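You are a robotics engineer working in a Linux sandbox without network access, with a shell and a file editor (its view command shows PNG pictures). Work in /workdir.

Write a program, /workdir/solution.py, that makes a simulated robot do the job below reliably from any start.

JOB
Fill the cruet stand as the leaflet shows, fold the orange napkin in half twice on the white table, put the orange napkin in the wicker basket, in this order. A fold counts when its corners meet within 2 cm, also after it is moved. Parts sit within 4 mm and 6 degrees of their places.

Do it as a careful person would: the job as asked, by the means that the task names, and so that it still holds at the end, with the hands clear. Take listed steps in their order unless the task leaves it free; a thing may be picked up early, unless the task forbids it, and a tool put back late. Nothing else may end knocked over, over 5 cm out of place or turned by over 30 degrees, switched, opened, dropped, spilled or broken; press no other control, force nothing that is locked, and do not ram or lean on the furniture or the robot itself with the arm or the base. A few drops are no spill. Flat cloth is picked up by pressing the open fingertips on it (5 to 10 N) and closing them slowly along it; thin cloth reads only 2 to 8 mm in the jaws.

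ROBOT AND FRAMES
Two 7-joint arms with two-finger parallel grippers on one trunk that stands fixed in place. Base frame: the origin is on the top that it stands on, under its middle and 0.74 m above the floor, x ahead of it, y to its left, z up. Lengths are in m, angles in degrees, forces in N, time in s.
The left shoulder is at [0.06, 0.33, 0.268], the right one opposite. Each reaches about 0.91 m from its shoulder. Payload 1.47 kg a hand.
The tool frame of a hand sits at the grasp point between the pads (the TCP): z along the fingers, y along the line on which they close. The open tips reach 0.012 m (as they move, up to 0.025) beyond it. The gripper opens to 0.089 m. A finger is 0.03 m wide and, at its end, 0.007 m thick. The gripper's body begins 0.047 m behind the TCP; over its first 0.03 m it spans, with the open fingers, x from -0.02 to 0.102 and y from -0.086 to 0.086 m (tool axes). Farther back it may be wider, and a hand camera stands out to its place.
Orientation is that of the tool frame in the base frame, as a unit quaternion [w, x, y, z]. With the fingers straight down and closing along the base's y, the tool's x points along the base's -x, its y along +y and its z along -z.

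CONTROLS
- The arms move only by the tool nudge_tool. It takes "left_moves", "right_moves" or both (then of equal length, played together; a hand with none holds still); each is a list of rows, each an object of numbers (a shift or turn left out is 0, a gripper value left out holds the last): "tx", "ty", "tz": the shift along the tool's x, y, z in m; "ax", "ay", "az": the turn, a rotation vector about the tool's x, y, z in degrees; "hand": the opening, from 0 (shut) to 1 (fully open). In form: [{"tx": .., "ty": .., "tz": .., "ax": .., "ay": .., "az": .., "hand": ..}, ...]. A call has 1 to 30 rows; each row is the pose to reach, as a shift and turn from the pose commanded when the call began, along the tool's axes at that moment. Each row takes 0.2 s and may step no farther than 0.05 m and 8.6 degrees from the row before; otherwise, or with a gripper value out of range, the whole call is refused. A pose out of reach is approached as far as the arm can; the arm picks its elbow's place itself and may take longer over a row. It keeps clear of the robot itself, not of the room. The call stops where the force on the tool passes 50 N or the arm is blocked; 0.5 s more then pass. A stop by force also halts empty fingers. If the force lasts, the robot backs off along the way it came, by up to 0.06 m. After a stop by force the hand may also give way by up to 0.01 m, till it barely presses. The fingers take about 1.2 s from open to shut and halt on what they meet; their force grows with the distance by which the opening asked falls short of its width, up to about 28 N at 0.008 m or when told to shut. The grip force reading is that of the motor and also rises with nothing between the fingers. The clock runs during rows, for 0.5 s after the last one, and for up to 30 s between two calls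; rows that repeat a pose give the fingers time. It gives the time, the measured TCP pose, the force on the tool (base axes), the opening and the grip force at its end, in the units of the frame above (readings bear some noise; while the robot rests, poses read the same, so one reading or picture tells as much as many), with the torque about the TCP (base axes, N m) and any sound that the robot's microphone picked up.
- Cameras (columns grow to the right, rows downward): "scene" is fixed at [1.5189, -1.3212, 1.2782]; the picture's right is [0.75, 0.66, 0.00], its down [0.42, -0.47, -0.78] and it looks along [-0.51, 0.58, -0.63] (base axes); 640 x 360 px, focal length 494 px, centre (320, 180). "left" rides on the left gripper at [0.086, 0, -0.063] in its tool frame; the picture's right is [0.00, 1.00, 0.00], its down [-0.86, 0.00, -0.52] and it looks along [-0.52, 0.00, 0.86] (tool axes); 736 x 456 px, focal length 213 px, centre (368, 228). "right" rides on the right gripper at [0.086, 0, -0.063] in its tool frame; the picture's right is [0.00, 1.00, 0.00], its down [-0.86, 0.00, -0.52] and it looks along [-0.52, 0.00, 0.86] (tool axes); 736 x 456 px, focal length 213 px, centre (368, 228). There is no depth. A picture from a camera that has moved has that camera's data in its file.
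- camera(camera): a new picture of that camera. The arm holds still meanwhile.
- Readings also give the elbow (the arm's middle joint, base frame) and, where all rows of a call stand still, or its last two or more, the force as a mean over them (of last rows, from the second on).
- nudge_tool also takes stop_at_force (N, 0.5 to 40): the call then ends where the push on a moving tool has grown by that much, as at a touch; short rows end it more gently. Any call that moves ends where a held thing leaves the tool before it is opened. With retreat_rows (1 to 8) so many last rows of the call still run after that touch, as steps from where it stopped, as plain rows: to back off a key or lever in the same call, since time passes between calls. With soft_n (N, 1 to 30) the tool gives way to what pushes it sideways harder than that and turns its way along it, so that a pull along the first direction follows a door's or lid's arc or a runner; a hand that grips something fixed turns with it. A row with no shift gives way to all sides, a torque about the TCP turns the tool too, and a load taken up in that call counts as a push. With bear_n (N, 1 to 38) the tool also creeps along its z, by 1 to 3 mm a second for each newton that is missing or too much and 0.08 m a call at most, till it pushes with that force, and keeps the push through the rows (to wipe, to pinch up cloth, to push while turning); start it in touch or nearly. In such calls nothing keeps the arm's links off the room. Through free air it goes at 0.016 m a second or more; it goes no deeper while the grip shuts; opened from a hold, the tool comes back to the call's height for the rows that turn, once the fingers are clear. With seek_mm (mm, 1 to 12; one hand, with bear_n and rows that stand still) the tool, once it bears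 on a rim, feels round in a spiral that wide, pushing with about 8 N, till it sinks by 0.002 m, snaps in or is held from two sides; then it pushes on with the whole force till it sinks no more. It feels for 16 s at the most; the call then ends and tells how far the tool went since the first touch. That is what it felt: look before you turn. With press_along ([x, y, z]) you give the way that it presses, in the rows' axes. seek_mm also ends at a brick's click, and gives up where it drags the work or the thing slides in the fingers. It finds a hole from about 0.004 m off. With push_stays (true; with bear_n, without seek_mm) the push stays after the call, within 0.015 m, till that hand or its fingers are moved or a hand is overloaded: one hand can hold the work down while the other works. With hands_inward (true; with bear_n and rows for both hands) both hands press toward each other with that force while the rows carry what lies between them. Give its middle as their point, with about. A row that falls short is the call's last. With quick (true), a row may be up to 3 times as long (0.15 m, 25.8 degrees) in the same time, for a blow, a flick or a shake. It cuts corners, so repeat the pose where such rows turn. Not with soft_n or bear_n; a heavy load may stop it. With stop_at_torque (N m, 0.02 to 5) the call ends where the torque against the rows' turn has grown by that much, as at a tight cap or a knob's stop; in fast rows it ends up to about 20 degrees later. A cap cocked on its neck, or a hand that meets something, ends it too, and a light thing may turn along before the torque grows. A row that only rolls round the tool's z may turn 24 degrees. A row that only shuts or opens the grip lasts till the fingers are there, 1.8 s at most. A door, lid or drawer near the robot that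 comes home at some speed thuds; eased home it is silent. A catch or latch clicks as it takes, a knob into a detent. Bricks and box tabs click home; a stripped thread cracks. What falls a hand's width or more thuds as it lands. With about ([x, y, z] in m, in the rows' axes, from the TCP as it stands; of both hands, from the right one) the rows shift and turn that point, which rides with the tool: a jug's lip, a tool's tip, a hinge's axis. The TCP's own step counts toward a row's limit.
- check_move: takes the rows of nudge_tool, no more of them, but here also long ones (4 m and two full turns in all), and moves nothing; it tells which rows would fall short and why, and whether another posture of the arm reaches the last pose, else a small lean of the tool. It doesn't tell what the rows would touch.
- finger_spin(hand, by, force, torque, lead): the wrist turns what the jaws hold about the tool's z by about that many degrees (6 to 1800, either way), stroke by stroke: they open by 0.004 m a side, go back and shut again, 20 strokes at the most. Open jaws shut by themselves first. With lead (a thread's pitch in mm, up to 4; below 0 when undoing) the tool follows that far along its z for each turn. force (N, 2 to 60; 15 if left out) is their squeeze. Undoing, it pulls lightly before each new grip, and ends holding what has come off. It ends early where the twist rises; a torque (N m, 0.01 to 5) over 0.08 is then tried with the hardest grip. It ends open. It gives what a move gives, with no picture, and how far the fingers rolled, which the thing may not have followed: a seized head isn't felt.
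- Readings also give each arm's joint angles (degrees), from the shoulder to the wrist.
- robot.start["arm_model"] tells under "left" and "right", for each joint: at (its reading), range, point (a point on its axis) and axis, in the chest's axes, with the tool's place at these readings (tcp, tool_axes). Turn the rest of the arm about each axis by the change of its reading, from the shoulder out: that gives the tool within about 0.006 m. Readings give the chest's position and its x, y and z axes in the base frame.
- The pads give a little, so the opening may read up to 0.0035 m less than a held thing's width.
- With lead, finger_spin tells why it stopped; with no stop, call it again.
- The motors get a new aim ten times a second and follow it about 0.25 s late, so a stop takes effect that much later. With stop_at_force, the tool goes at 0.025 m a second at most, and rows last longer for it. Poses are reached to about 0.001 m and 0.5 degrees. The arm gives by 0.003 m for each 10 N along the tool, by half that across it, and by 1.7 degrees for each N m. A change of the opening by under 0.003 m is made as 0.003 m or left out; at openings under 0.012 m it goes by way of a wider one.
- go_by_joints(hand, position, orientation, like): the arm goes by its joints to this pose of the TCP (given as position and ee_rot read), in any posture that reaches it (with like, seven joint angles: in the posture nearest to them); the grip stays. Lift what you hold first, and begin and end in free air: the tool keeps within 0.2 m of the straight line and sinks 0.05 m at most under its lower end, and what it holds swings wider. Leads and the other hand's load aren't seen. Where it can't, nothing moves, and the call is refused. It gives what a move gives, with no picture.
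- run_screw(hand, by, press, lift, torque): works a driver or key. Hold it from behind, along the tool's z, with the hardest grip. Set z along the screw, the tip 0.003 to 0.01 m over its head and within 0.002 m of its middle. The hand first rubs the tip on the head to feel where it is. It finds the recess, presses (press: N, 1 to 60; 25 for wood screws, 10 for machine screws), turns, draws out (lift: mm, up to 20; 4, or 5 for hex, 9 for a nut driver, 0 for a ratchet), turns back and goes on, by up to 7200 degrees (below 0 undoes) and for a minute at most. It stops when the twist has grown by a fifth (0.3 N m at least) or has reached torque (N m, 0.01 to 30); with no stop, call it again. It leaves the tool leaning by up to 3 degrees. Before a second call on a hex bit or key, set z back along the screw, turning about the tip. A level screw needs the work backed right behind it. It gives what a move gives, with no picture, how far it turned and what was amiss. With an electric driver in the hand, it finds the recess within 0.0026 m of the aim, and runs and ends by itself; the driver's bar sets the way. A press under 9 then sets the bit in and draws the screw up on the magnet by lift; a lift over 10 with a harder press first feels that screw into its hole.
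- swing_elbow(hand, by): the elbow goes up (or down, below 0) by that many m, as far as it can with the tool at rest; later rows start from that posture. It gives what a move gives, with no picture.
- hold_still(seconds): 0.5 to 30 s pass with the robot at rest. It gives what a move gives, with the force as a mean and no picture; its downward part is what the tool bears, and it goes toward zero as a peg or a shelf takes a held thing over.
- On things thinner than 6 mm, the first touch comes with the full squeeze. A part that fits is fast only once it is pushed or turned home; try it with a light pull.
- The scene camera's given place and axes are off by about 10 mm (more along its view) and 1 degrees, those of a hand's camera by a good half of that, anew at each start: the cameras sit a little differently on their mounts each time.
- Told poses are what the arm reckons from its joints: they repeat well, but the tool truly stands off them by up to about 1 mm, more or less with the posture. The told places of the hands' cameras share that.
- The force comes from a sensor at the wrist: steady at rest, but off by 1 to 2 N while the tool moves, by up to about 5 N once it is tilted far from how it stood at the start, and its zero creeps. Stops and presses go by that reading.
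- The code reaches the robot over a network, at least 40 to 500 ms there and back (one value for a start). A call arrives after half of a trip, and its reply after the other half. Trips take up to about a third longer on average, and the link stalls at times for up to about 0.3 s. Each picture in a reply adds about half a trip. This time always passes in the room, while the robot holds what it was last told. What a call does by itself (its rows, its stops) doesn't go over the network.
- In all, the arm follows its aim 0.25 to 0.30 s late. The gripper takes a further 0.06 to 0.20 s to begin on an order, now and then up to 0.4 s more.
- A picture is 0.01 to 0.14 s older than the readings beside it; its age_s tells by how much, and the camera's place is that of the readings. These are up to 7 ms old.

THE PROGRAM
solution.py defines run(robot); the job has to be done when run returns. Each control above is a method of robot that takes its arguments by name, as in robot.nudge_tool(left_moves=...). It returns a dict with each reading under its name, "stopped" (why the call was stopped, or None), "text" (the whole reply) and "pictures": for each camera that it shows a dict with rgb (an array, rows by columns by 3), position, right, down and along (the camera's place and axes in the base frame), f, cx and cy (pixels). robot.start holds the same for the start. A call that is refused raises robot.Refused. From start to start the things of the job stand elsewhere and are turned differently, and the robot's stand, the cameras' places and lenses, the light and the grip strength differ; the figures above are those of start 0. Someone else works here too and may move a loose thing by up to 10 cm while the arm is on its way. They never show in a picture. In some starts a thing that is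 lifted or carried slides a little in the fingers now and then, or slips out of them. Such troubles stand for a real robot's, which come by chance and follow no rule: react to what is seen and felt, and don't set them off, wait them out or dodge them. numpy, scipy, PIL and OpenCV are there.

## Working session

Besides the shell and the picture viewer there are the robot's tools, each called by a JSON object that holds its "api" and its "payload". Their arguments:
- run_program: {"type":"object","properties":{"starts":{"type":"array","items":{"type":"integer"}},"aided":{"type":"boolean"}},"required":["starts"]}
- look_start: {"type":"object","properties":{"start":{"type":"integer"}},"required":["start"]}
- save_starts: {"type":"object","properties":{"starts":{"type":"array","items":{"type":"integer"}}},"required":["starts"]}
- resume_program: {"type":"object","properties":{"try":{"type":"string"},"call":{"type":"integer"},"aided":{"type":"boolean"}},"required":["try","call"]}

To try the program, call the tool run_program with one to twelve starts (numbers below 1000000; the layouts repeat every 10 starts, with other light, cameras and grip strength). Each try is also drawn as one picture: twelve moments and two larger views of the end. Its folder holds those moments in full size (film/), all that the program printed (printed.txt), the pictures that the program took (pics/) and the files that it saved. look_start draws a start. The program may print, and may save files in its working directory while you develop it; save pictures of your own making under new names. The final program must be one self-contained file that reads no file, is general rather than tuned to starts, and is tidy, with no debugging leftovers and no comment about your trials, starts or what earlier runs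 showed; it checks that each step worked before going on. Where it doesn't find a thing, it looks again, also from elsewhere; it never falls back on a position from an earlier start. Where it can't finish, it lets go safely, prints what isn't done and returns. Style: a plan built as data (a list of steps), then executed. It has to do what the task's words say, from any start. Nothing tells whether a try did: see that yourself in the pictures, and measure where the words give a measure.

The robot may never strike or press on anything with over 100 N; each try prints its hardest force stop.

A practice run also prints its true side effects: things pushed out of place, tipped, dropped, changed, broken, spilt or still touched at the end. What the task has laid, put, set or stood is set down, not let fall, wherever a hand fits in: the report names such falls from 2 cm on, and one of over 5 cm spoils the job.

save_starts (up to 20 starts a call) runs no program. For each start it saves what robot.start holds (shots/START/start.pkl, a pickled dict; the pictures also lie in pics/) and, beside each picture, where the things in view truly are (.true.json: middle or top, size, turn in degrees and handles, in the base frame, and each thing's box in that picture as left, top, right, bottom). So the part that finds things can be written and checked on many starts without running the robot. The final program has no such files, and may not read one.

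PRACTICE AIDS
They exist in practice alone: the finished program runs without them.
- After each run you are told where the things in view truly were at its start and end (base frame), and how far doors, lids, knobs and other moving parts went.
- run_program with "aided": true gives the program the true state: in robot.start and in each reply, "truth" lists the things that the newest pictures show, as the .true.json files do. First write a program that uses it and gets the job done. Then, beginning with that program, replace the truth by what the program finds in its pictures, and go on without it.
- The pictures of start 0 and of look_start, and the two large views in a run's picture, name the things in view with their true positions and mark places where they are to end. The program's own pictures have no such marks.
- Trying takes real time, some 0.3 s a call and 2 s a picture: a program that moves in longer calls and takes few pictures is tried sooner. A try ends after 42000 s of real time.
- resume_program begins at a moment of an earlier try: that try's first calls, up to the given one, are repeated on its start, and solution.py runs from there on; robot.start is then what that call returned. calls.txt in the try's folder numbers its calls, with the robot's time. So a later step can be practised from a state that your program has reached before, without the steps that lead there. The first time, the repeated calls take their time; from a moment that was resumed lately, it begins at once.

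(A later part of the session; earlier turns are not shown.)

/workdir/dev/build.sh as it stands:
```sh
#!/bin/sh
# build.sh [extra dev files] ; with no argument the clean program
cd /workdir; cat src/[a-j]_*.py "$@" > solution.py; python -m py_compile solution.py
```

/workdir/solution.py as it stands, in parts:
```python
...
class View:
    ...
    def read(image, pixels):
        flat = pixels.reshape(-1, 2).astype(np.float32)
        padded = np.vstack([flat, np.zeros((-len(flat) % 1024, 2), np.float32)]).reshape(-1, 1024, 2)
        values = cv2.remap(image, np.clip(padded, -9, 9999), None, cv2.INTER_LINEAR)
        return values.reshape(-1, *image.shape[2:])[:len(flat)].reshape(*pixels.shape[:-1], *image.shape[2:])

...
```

```bash
cd /workdir && cat src/b_view.py src/c_find.py src/d_cruetfind.py src/e_clothfind.py
```

```text
# ------------------------------------------------------------------ pictures

def finger_reach(opening):
    """How far the fingertips reach beyond the TCP at this opening."""
    return TIP - 0.055 * (1 - np.sqrt(1 - (max(0.0, opening - 0.018) / 0.11) ** 2))


class View:
    """A picture with its camera, balanced so that the white table reads 1 in each colour."""

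    def __init__(self, picture, mount, hand=None, opening=0.0):
        self.told = np.array(picture["position"]), np.stack([picture[k] for k in ("right", "down", "along")], 1)
        self.mount = mount
        self.focal, self.middle = picture["f"], np.array([picture["cx"], picture["cy"]]) - 0.5
        rgb = picture["rgb"].astype(np.float32)
        self.clear = np.ones(rgb.shape[:2], np.float32)
        if hand is not None:
            self._hide_gripper(hand, opening)
        samples = self.read(rgb, self.project(plane_grid(WORK_AREA, 0.01)))[self.sees(plane_grid(WORK_AREA, 0.01))]
        samples = samples if len(samples) > 200 else rgb[::8, ::8].reshape(-1, 3)
        order = np.argsort(samples.min(1))
        self.tone = cv2.GaussianBlur(rgb / np.median(samples[order[-len(order) // 3:]], 0), (0, 0), 0.6)
        self.light, self.redness, self.yellowness = tints(self.tone)
        self.warmth = self.redness + self.yellowness
        self._slopes = {}

    def _hide_gripper(self, hand, opening):
        gap, end = opening / 2, finger_reach(opening)
        levels = [(end + 0.002, gap - 0.001, gap + 0.009, 0.014), (end - 0.035, gap - 0.001, gap + 0.02, 0.018),
                  (-0.04, gap / 2, 0.045 + 0.38 * opening, 0.021), (-0.075, 0.0, 0.06 + 0.38 * opening, 0.021)]
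        for side, pair in itertools.product((-1, 1), zip(levels, levels[1:])):
            corners = [(x, side * y, z) for z, *span, half in pair for y in span for x in (-half, half)]
            self._hide(hand.p + np.array(corners) @ hand.R.T)
        self.clear[int(self.middle[1] + 0.63 * self.focal):] = 0

    def hide_cruet(self, kind, foot):
        levels = [(max(0.0, RING_TOP - foot[2]), kind.radius), *kind.outline[1:], (kind.height, kind.outline[-1][1])]
        for pair in zip(levels, levels[1:]):
            self._hide(foot + [(*(radius + 0.003) * heading(a), z) for z, radius in pair for a in range(0, 360, 30)])

    def hide_stand(self, place):
        corners = itertools.product((-1, 1), (-1, 1), (0, 1))
        self._hide(placed(np.array(list(corners)) * [*BOARD_HALF, RING_TOP], place))

    def _hide(self, corners):
        self.clear[self.covered_by(corners)] = 0

    def covered_by(self, corners):
        """Which pixels the convex body with these corners covers."""
        hull = cv2.convexHull(np.round(np.clip(self.project(corners), -9999, 9999)).astype(np.int32))
        return cv2.fillConvexPoly(np.zeros(self.clear.shape, np.uint8), hull, 1) > 0

    def camera(self, mount=None):
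        """The camera's true place and axes; mount is its shift and turn from the told ones."""
        mount = self.mount if mount is None else mount
        position, axes = self.told
        return position + axes @ mount[:3], axes @ Rotation.from_rotvec(mount[3:]).as_matrix()

    def project(self, points, mount=None):
        position, axes = self.camera(mount)
        local = (points - position) @ axes
        return local[..., :2] / np.maximum(local[..., 2:], 1e-3) * self.focal + self.middle

    @staticmethod
    def read(image, pixels):
        flat = pixels.reshape(-1, 2).astype(np.float32)
        padded = np.vstack([flat, np.zeros((-len(flat) % 1024, 2), np.float32)]).reshape(-1, 1024, 2)
        values = cv2.remap(image, np.clip(padded, -9, 9999), None, cv2.INTER_LINEAR)
        return values.reshape(-1, *image.shape[2:])[:len(flat)].reshape(*pixels.shape[:-1], *image.shape[2:])

    def sees(self, points):
        return self.read(self.clear, self.project(points)) > 0.99

    def at(self, image, points):
        return self.read(image.astype(np.float32), self.project(points))

    def contrast(self, pixels, normals, blur):
        """How strong an edge runs through the pixels across the normals, from 0 to 1."""
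        if blur not in self._slopes:
            smooth = cv2.GaussianBlur(np.log(self.tone + 0.08), (0, 0), blur)
            self._slopes[blur] = [np.gradient(smooth, axis=axis) * (blur + 0.6) for axis in (1, 0)]
        across, down = (self.read(slope, pixels) for slope in self._slopes[blur])
        step = np.linalg.norm(across * normals[..., :1] + down * normals[..., 1:], axis=-1)
        drift = np.linalg.norm(across * normals[..., 1:] - down * normals[..., :1], axis=-1)
        return np.maximum(step - 0.7 * drift, 0) / (step + 0.2)


def plane_grid(area, step, z=0.0):
    """Points of a level grid over area (x from, x to, y from, y to): rows along y, columns along x."""
    x, y = np.meshgrid(np.arange(area[0], area[1], step), np.arange(area[2], area[3], step))
    return np.stack([x, y, np.full_like(x, z)], -1)


def around(centre, reach):
    return centre[0] - reach, centre[0] + reach, centre[1] - reach, centre[1] + reach


def placed(points, place):
    """Points of a thing's own frame in the base frame; place is its x, y and turn."""
    return points @ spin(place[2]).T + [place[0], place[1], 0.0]


def tints(colour):
    """Lightness, and how much redder than green and greener than blue a colour is."""
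    total = colour.sum(-1) + 0.03
    return total / 3, (colour[..., 0] - colour[..., 1]) / total, (colour[..., 1] - colour[..., 2]) / total


def image_normals(view, points, ahead):
    pixels = view.project(points)
    along = unit(view.project(ahead) - pixels)
    return pixels, np.stack([-along[..., 1], along[..., 0]], -1)


# ------------------------------------------------------------------ finding the stand, the basket and the table

def box_distance(points, half):
    """How far points lie outside (above 0) or inside (below 0) an upright rectangle about the origin."""
    beyond = np.abs(points[..., :2]) - half
    return np.linalg.norm(np.maximum(beyond, 0), axis=-1) + np.minimum(beyond.max(-1), 0)


def balanced(inside, outside):
    return (inside / inside.sum() - outside / outside.sum()).astype(np.float32)


def box_pattern(half):
    def pattern(points):
        distance = box_distance(points, half)
        return balanced(distance < 0, (distance > 0.005) & (distance < 0.03))
    return pattern


def ring_pattern(points):
    off = np.min([np.abs(np.hypot(points[..., 0] - x, points[..., 1] - y) - r) for x, y, r in RINGS], 0)
    return balanced(off < 0.003, (off > 0.004) & (off < 0.01))


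def best_place(view, layers, turns, step=0.003):
    """The place where patterns fit best, and how well; layers are (image, height, pattern)."""
    plans = []
    for image, height, _ in layers:
        grid = plane_grid(WORK_AREA, step, height)
        plans.append(view.at(image, grid) * view.sees(grid))
    near = plane_grid(around((0, 0), 55.5 * step), step) + [step / 2, step / 2, 0]
    best = -np.inf, None
    for turn in turns:
        score = sum(cv2.filter2D(plan, -1, pattern(near @ spin(turn)), borderType=cv2.BORDER_CONSTANT)
                    for plan, (_, _, pattern) in zip(plans, layers))
        spot = np.unravel_index(score.argmax(), score.shape)
        if score[spot] > best[0]:
            best = score[spot], np.array([*grid[spot][:2], turn])
    return best[1], best[0]


def box_outline(half, top, eye, corner):
    """Points on the outline of a low box as seen from eye, and points just ahead of them."""
    points, ahead = [], []
    for out in map(heading, (0, 90, 180, 270)):
        along = np.array([-out[1], out[0]])
        width, length = abs(out @ half), abs(along @ half) - corner
        side = out * width + np.outer(np.linspace(-length, length, 20), along)
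        points.append(np.c_[side, np.full(20, 0.0 if eye[:2] @ out > width else top)])
        ahead.append(points[-1] + [*along * 1e-3, 0])
    return np.vstack(points), np.vstack(ahead)


def stand_lines(view, eye):
    turns = np.linspace(0, 2 * np.pi, 28, endpoint=False)
    rings = [np.array([(x + r * np.cos(t), y + r * np.sin(t), RING_TOP) for x, y, r in RINGS for t in turns + lead])
             for lead in (0, 0.01)]
    return [(*rings, view.light, 0.003), (*box_outline(BOARD_HALF, BOARD_TOP, eye, 0.008), -view.light, 0.0)]


def basket_lines(view, eye):
    return [(*box_outline(BASKET_HALF, BASKET_RIM, eye, 0.03), view.warmth - 0.3 * view.light, 0.0)]


def trace(view, points, ahead, image, ridge, reach):
    """Find lines near where the points show: bright ridges that wide, or else steps down to the outside.

    Returns the points whose line was found, its pixels and its normals.
    """
    pixels, normals = image_normals(view, points, ahead)
    offsets = np.arange(-reach, reach + 0.01, 0.25)
    spots = pixels[:, None] + offsets[:, None] * normals[:, None]
    width = max(1.2, ridge * view.focal / np.linalg.norm(points.mean(0) - view.camera()[0])) if ridge else 0.8
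    inner, middle, outer = (view.read(image, spots + k * width * normals[:, None]) for k in (-1, 0, 1))
    strength = middle - 0.75 * np.maximum(inner, outer) - 0.25 * np.minimum(inner, outer) if ridge else inner - outer
    best = strength.argmax(1)
    found = (strength.max(1) > 0.05) & (best > 0) & (best < len(offsets) - 1) & view.sees(points)
    return found, spots[np.arange(len(best)), best], normals


def fit_lines(views, lines_of, place, reaches=(6, 4, 2.5, 1.5), calibrate=False, held=False):
    """Refine a thing's place from its lines; returns it and the share that was found of the lines in view.

    With calibrate, the views' common camera mount is refined too; with held, the place hardly is.
    """
    mount = views[0].mount
    for reach in reaches:
        traced, shares = [], []
        for view in views:
            eye = (view.camera()[0] - [*place[:2], 0]) @ spin(place[2])
            for points, ahead, image, ridge in lines_of(view, eye):
                found, pixels, normals = trace(view, placed(points, place), placed(ahead, place), image, ridge, reach)
                traced.append((view, points[found], pixels[found], normals[found]))
                shares.append(found[view.sees(placed(points, place))])

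        def misses(change):
            errors = [((view.project(placed(points, place + change[:3]), view.mount + change[3:])
                        - pixels) * normals).sum(1) for view, points, pixels, normals in traced]
            steady = change[:3] / [1e-3, 1e-3, 0.5] * ([30, 30, 3] if held else 0.02)
            plausible = (mount + change[3:]) / MOUNT_SPREAD * 0.5 if calibrate else change[3:] * 1e6
            return np.concatenate([*errors, steady, plausible])

        change = least_squares(misses, np.zeros(9), loss=outlier_loss(9), f_scale=0.4,
                               x_scale=[1e-3, 1e-3, 0.5] + [1e-3] * 6, max_nfev=12).x
        place = place + change[:3]
        if calibrate:
            mount += change[3:]
    shares = np.concatenate(shares)
    return place, shares.sum() / max(len(shares), 15)


def outlier_loss(plain):
    """A loss that forgives outliers, except among the last plain errors."""
    def loss(squares):
        root = np.sqrt(1 + squares)
        values = np.array([2 * (root - 1), 1 / root, -0.5 / root ** 3])
        values[:, -plain:] = squares[-plain:], np.ones(plain), np.zeros(plain)
        return values
    return loss


def ring_of(cruet, stand, front=0.0):
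    """Where the cruet's foot belongs in the stand, or that far in front of there."""
    x, y, _ = RINGS[cruet.ring]
    return placed(np.array([x + front, y, BOARD_TOP]), stand)


def spot_stand(view):
    """Roughly where the stand is, or None."""
    brown = (view.light < 0.55) & (view.warmth > 0.06)
    layers = [(brown, BOARD_TOP, box_pattern(BOARD_HALF)), (3 * view.light, RING_TOP, ring_pattern)]
    place, score = best_place(view, layers, range(-180, 180, 5))
    return place if score > 0.6 else None


def fit_stand(view, place, seated):
    """The stand's exact place, if it stands within a few millimetres of place; else None."""
    for cruet in seated:
        view.hide_cruet(cruet.kind, ring_of(cruet, place))
    place, share = fit_lines([view], stand_lines, place, (3, 2, 1.5))
    return place if share > 0.4 else None


def fit_mount(views, known=None):
    """Set the views' common camera mount so that they agree on the stand's place; returns that, or None."""
    places = [spot_stand(view) for view in views]
    if any(place is None for place in places):
        return None
    rings = np.array([(x, y, RING_TOP) for x, y, _ in RINGS])
    pixels = [view.project(placed(rings, place)) for view, place in zip(views, places)]

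    def misses(guess):
        errors = [view.project(placed(rings, guess[:3]), guess[3:]) - seen for view, seen in zip(views, pixels)]
        return np.r_[np.ravel(errors), 4 * guess[3:] / MOUNT_SPREAD]

    guess = least_squares(misses, np.r_[places[0], np.zeros(6)], x_scale=[1e-3, 1e-3, 0.5] + [1e-3] * 6).x
    views[0].mount[:] = guess[3:]
    place, share = fit_lines(views, stand_lines, guess[:3], (6, 4, 2.5, 1.5, 1.5), calibrate=True)
    if known is not None and np.linalg.norm(place[:2] - known[:2]) < 0.006:
        place, share = fit_lines(views, stand_lines, known, (5, 2.5, 1.5), calibrate=True, held=True)
    return place if share > 0.75 else None


def find_basket(view):
    tan = (view.light > 0.15) & (view.warmth > 0.12) & (view.yellowness > 0.8 * view.redness)
    place, score = best_place(view, [(tan, BASKET_RIM / 2, box_pattern(BASKET_HALF))], range(-45, 45, 5))
    place, share = fit_lines([view], basket_lines, place)
    return place if score > 0.55 and share > 0.4 else None


# ------------------------------------------------------------------ finding cruets

SURE = 0.12                  # the score from which a cruet counts as seen
UPRIGHT = np.eye(3)
Fallen = namedtuple("Fallen", "waist way tilt")


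def lying(way, tilt=90):
    """The axes of a cruet that has tipped by tilt toward the bearing way."""
    return tip_over(tilt * heading(way)) @ spin(way)


def cruet_marks(kind, feet, axes, eye):
    """For cruets at feet, seen from eye: points on their edges, points just ahead, painted points and their normals."""
    toward = ((eye - feet) @ axes)[:, None]
    distance, front = np.hypot(toward[..., 0], toward[..., 1]), np.arctan2(toward[..., 1], toward[..., 0])
    heights, radii = np.array(kind.outline).T
    hoops, paint = kind.hoops, kind.paint
    if axes is not UPRIGHT:
        hoops, paint = [(0.0, kind.radius, 60), (*hoops[0][:2], 60)], (0.005, paint[1])

    def surface(z, radius, angle):
        return feet[:, None] + np.stack(np.broadcast_arrays(
            radius * np.cos(front + angle), radius * np.sin(front + angle), z), -1) @ axes.T

    def flank(z, side):
        radius = np.interp(z, heights, radii)
        slope = (np.interp(z + 1e-4, heights, radii) - radius) / 1e-4
        reach = np.clip((radius - slope * (z - toward[..., 2])) / distance, -0.9, 0.9)
        return surface(z, radius, side * np.arccos(reach))

    z = np.linspace(heights[0], heights[-1] - 0.001, 12)
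    edges = [[flank(z + lead / 100, side) for side in (-1, 1)]
             + [surface(top, radius, np.radians(np.linspace(-span, span, 12)) + lead)
                for top, radius, span in hoops] for lead in (0, 0.02)]
    z, angle = np.repeat(np.linspace(*paint, 4), 3), np.tile([-0.7, 0, 0.7], 4)
    spots = surface(z, np.interp(z, heights, radii), angle)
    return np.hstack(edges[0]), np.hstack(edges[1]), spots, unit(spots - surface(z, 0.0, angle))


def likeness(view, spots, colour):
    """How much the spots have that colour, from 0 to 1."""
    (light, *hue), (right_light, *right_hue) = tints(view.at(view.tone, spots)), tints(np.asarray(colour))
    off = np.hypot(hue[0] - right_hue[0], hue[1] - right_hue[1]) / (0.045 + 0.25 * np.hypot(*right_hue))
    return np.exp(-(off ** 2 + (np.log(light / right_light + 0.01) / 0.6) ** 2) / 2)


def paint_match(view, colour, spots, normals):
    """The likeness of glossy spots, which mirror the ground where seen at a slant, and how much each tells."""
    facing = (unit(view.camera()[0] - spots) * normals).sum(-1)
    mirrors = 0.08 + 0.92 * np.exp(-(np.maximum(facing, 0)[..., None] / 0.33) ** 2)
    ground = view.at(view.tone, (spots + 0.015 * normals) * [1, 1, 0])
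    return likeness(view, spots, colour + mirrors * (ground - colour)), (1 - mirrors[..., 0]) * view.sees(spots)


def cruet_score(views, cruet, feet, axes, step):
    """How much the pictures look as if the cruet were at each of the feet, by its edges and its colours."""
    shape, shown, paint, telling = 0.0, 0.1, 0.5, 1.0
    height, radius, colour = cruet.kind.cap
    cap = feet[:, None] + np.array([(*radius * heading(a), height) for a in range(0, 360, 30)]) @ axes.T
    for view in views:
        eye = view.camera()[0]
        points, ahead, *painted = cruet_marks(cruet.kind, feet, axes, eye)
        size = step * view.focal / np.linalg.norm(points.mean((0, 1)) - eye)
        seen, cap_seen = view.sees(points).reshape(len(feet), -1, 6), view.sees(cap)
        edges = view.contrast(*image_normals(view, points, ahead), float(np.clip(np.round(size * 0.7) / 2, 0.5, 3)))
        stretches = (edges.reshape(seen.shape) * seen).sum(2) / (seen.sum(2) + 0.1)
        all_round = ((np.sqrt(stretches) * seen.sum(2)).sum(1) / (seen.sum((1, 2)) + 2)) ** 2
        capped = ((likeness(view, cap, colour) * cap_seen).sum(1) + 0.5) / (cap_seen.sum(1) + 1)
        like, tells = paint_match(view, cruet.colour, *painted)
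        shape, shown = shape + all_round * (0.4 + 1.1 * capped) * seen.mean((1, 2)), shown + seen.mean((1, 2))
        paint, telling = paint + (like * tells).sum(1), telling + tells.sum(1)
    return shape / shown * (0.1 + paint / telling)


def find_cruet(views, cruet, centre, reach, floor, step=0.004):
    """The foot of the cruet standing at height floor within reach of centre, and how sure that is."""
    step = min(step, reach / 3)
    grid = plane_grid(around(centre, reach + 1e-6), step, floor)
    feet = grid.reshape(-1, 3)
    score = cruet_score(views, cruet, feet, UPRIGHT, step) * (feet[:, 0] < WORK_AREA[1] - 0.025)
    if step < 0.0004:
        return feet[score.argmax()], score.max()
    peaks = score * (score == ndimage.maximum_filter(score.reshape(grid.shape[:2]), 9).ravel())
    return max((find_cruet(views, cruet, foot, 1.6 * step, floor, step / 2.5)
                for foot in feet[np.argsort(-peaks)[:5 if reach > 0.05 else 1]]), key=lambda found: found[1])


def fallen_score(views, cruet, waists, way, tilt, step):
    axes = lying(way, tilt)
    return cruet_score(views, cruet, waists - cruet.kind.waist * axes[:, 2], axes, step)


def best_fallen(views, cruet, places, ways, step):
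    """The best of the ways, for each tilt and its waists in places; returns scores and Fallens, the best first."""
    found = []
    for (tilt, waists), way in itertools.product(places, ways):
        score = fallen_score(views, cruet, waists, way, tilt, step)
        found.append((score.max(), Fallen(waists[score.argmax()], wrap(way), tilt)))
    return sorted(found, key=lambda pair: -pair[0])


def waist_height(kind, tilt):
    """How high the waist of a cruet is that rests on the edge of its foot."""
    return TRAY_FLOOR / 2 + kind.radius * np.sin(np.radians(tilt)) + kind.waist * abs(np.cos(np.radians(tilt)))


def refine_fallen(views, cruet, fallen, reach, tilting=True):
    """Where exactly the cruet lies, if it is about where fallen has it, and how sure that is."""
    for step in (0.004, 0.002, 0.001):
        spread = np.linspace(-1, 1, 5) * 2500 * step
        places = [(tilt, plane_grid(around(fallen.waist, reach + 1e-6), step,
                                    waist_height(cruet.kind, tilt)).reshape(-1, 3))
                  for tilt in fallen.tilt + (spread if tilting else np.zeros(1))]
        score, fallen = best_fallen(views, cruet, places, fallen.way + spread, step)[0]
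        reach = 1.5 * step
    return fallen, score


def find_fallen(views, cruet, centre, reach):
    """How the cruet lies or leans within reach of centre, and how sure that is."""
    def like(waists, radius):
        spots = waists[:, None] + [(*radius * heading(a), 0) for a in range(0, 360, 30)]
        return sum(likeness(view, spots, cruet.colour) * view.sees(spots) for view in views)

    places = []
    for tilt in (90, 75, 60, 45) if cruet.kind is BOTTLE else (90, 75):
        waists = plane_grid(around(centre, reach), 0.004, waist_height(cruet.kind, tilt)).reshape(-1, 3)
        beside = like(waists, cruet.kind.radius + 0.01).reshape(-1, 2, 6).max(1).min(1)
        places.append((tilt, waists[np.argsort(like(waists, 0.008).mean(1) - beside / 2)[-600:]]))
    rough = best_fallen(views, cruet, places, range(0, 360, 12), 0.004)[:6]
    return max((refine_fallen(views, cruet, fallen, 0.008) for _, fallen in rough), key=lambda found: found[1])


def bare_spot(view, near, enough):
    """A place near that one with bare white table all round it."""
    step = 0.004
    grid = plane_grid(around(near, 0.2), step)
    bare = (view.at((view.light > 0.6) & (np.abs(view.warmth) < 0.06), grid) > 0.5) & view.sees(grid)
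    room = ndimage.distance_transform_edt(np.pad(bare, 1))[1:-1, 1:-1] * step
    merit = np.minimum(room, enough) - 0.15 * np.linalg.norm(grid[..., :2] - near, axis=-1)
    return grid[np.unravel_index(merit.argmax(), merit.shape)][:2]


# ------------------------------------------------------------------ finding the napkin

def orange(view):
    return (view.light > 0.3) & (view.redness > 0.11) & (view.redness > 1.25 * view.yellowness)


def spot_napkin(view):
    """Roughly where the napkin's middle is, or None."""
    step = 0.004
    grid = plane_grid(WORK_AREA, step)
    mask = ((view.at(orange(view), grid) > 0.4) & view.sees(grid)).astype(np.uint8)
    mask = cv2.morphologyEx(mask, cv2.MORPH_CLOSE, np.ones((7, 7), np.uint8))
    mask = cv2.morphologyEx(mask, cv2.MORPH_OPEN, np.ones((19, 19), np.uint8))
    count, labels, stats, _ = cv2.connectedComponentsWithStats(mask)
    if count < 2:
        return None
    return grid[labels == 1 + stats[1:, cv2.CC_STAT_AREA].argmax()][:, :2].mean(0)


def napkin_rim(view, near, basket=None):
    """The outline of the napkin that covers near, and which of its points are true edges, not the end of the view.

    The napkin lies on the table beside the basket or, if none is given, in it.
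    """
    step = 0.001
    grid = plane_grid(around(near, 0.34), step, 0.008 if basket is None else 0.002)
    seen = view.sees(grid)
    if basket is None:
        cloth, gap = orange(view), 19
    else:
        cloth, gap = view.warmth > np.clip(0.5 * ndimage.maximum_filter(view.warmth, 3), 0.055, 0.16), 7
        box = placed(np.array(list(itertools.product(*np.outer(BASKET_HALF, [-1, 1]), (0, BASKET_RIM)))), basket)
        cloth &= orange(view) | ~view.covered_by(box)
    mask = ((view.at(cloth & (view.light > 0.25), grid) > 0.5) & seen).astype(np.uint8)
    mask = cv2.morphologyEx(mask, cv2.MORPH_CLOSE, np.ones((gap, gap), np.uint8))
    mask = ndimage.binary_fill_holes(mask).astype(np.uint8)
    count, labels = cv2.connectedComponents(cv2.morphologyEx(mask, cv2.MORPH_OPEN, np.ones((3, 3), np.uint8)))
    votes = np.bincount(labels[view.at(orange(view), grid) > 0.5], minlength=count + 1)[1:]
    if votes.max() * step ** 2 < 0.004:
        return None, None
    contours = cv2.findContours((labels == 1 + votes.argmax()).astype(np.uint8), cv2.RETR_EXTERNAL,
                                cv2.CHAIN_APPROX_NONE)[0]
    columns, rows = max(contours, key=len)[:, 0].T
    return grid[rows, columns, :2], ndimage.binary_erosion(seen, iterations=5)[rows, columns]


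class Cloth:
    """The napkin's outline, with its sides named as seen along the bearing nearest to facing."""

    def __init__(self, rim, facing):
        self.rim = rim
        turn = cv2.minAreaRect((rim * 1000).astype(np.float32))[2]
        self.turn = facing + (turn - facing + 45) % 90 - 45
        self.axes = spin(self.turn)[:2, :2]
        local = rim @ self.axes
        self.middle = self.axes @ (local.max(0) + local.min(0)) / 2
        self.size = np.ptp(local, axis=0)

    def corner(self, ahead, left):
        """The corner that lies ahead (1) or behind (-1), and left (1) or right (-1)."""
        outward = self.axes * [ahead, left]
        local = self.rim @ outward
        tip = local[local.sum(1).argmax()]
        near = local[np.abs(local - tip).max(1) < 0.012]
        return outward @ (near.max(0) + 0.0003)


def find_table_edge(view):
    """The y at which the white table ends on the left, or None."""
    grid = plane_grid((0.3, 0.8, 0.1, 0.95), 0.003)
    on_table = view.at((view.light > 0.5) & (view.redness > -0.04) | (view.warmth > 0.1) & (view.light > 0.25), grid)
    seen = view.sees(grid)
    share = (on_table * seen).sum(1) / np.maximum(seen.sum(1), 1)
    shows = seen.sum(1) > 20
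    beyond = np.flatnonzero(shows & (share < 0.3) & (np.cumsum(shows & (share > 0.7)) > 20))
    return grid[beyond[0], 0, 1] if len(beyond) else None
```

```bash
cd /workdir; python - <<'E'
p='src/a_base.py'; s=open(p).read()
if not s.startswith('"""'):
    s='''"""Fill the cruet stand as the leaflet shows, fold the napkin in half twice and put it in the basket.

The plan is at the end of the file. Lengths are in m and angles in degrees, in the base frame.
"""
'''+s
open(p,'w').write(s)
E
dev/build.sh && python -m pyflakes solution.py 2>&1 | head; awk 'length>120' solution.py | wc -l; wc solution.py
```

```text
python3.13: No module named pyflakes
0
 1721 10161 86230 solution.py
```

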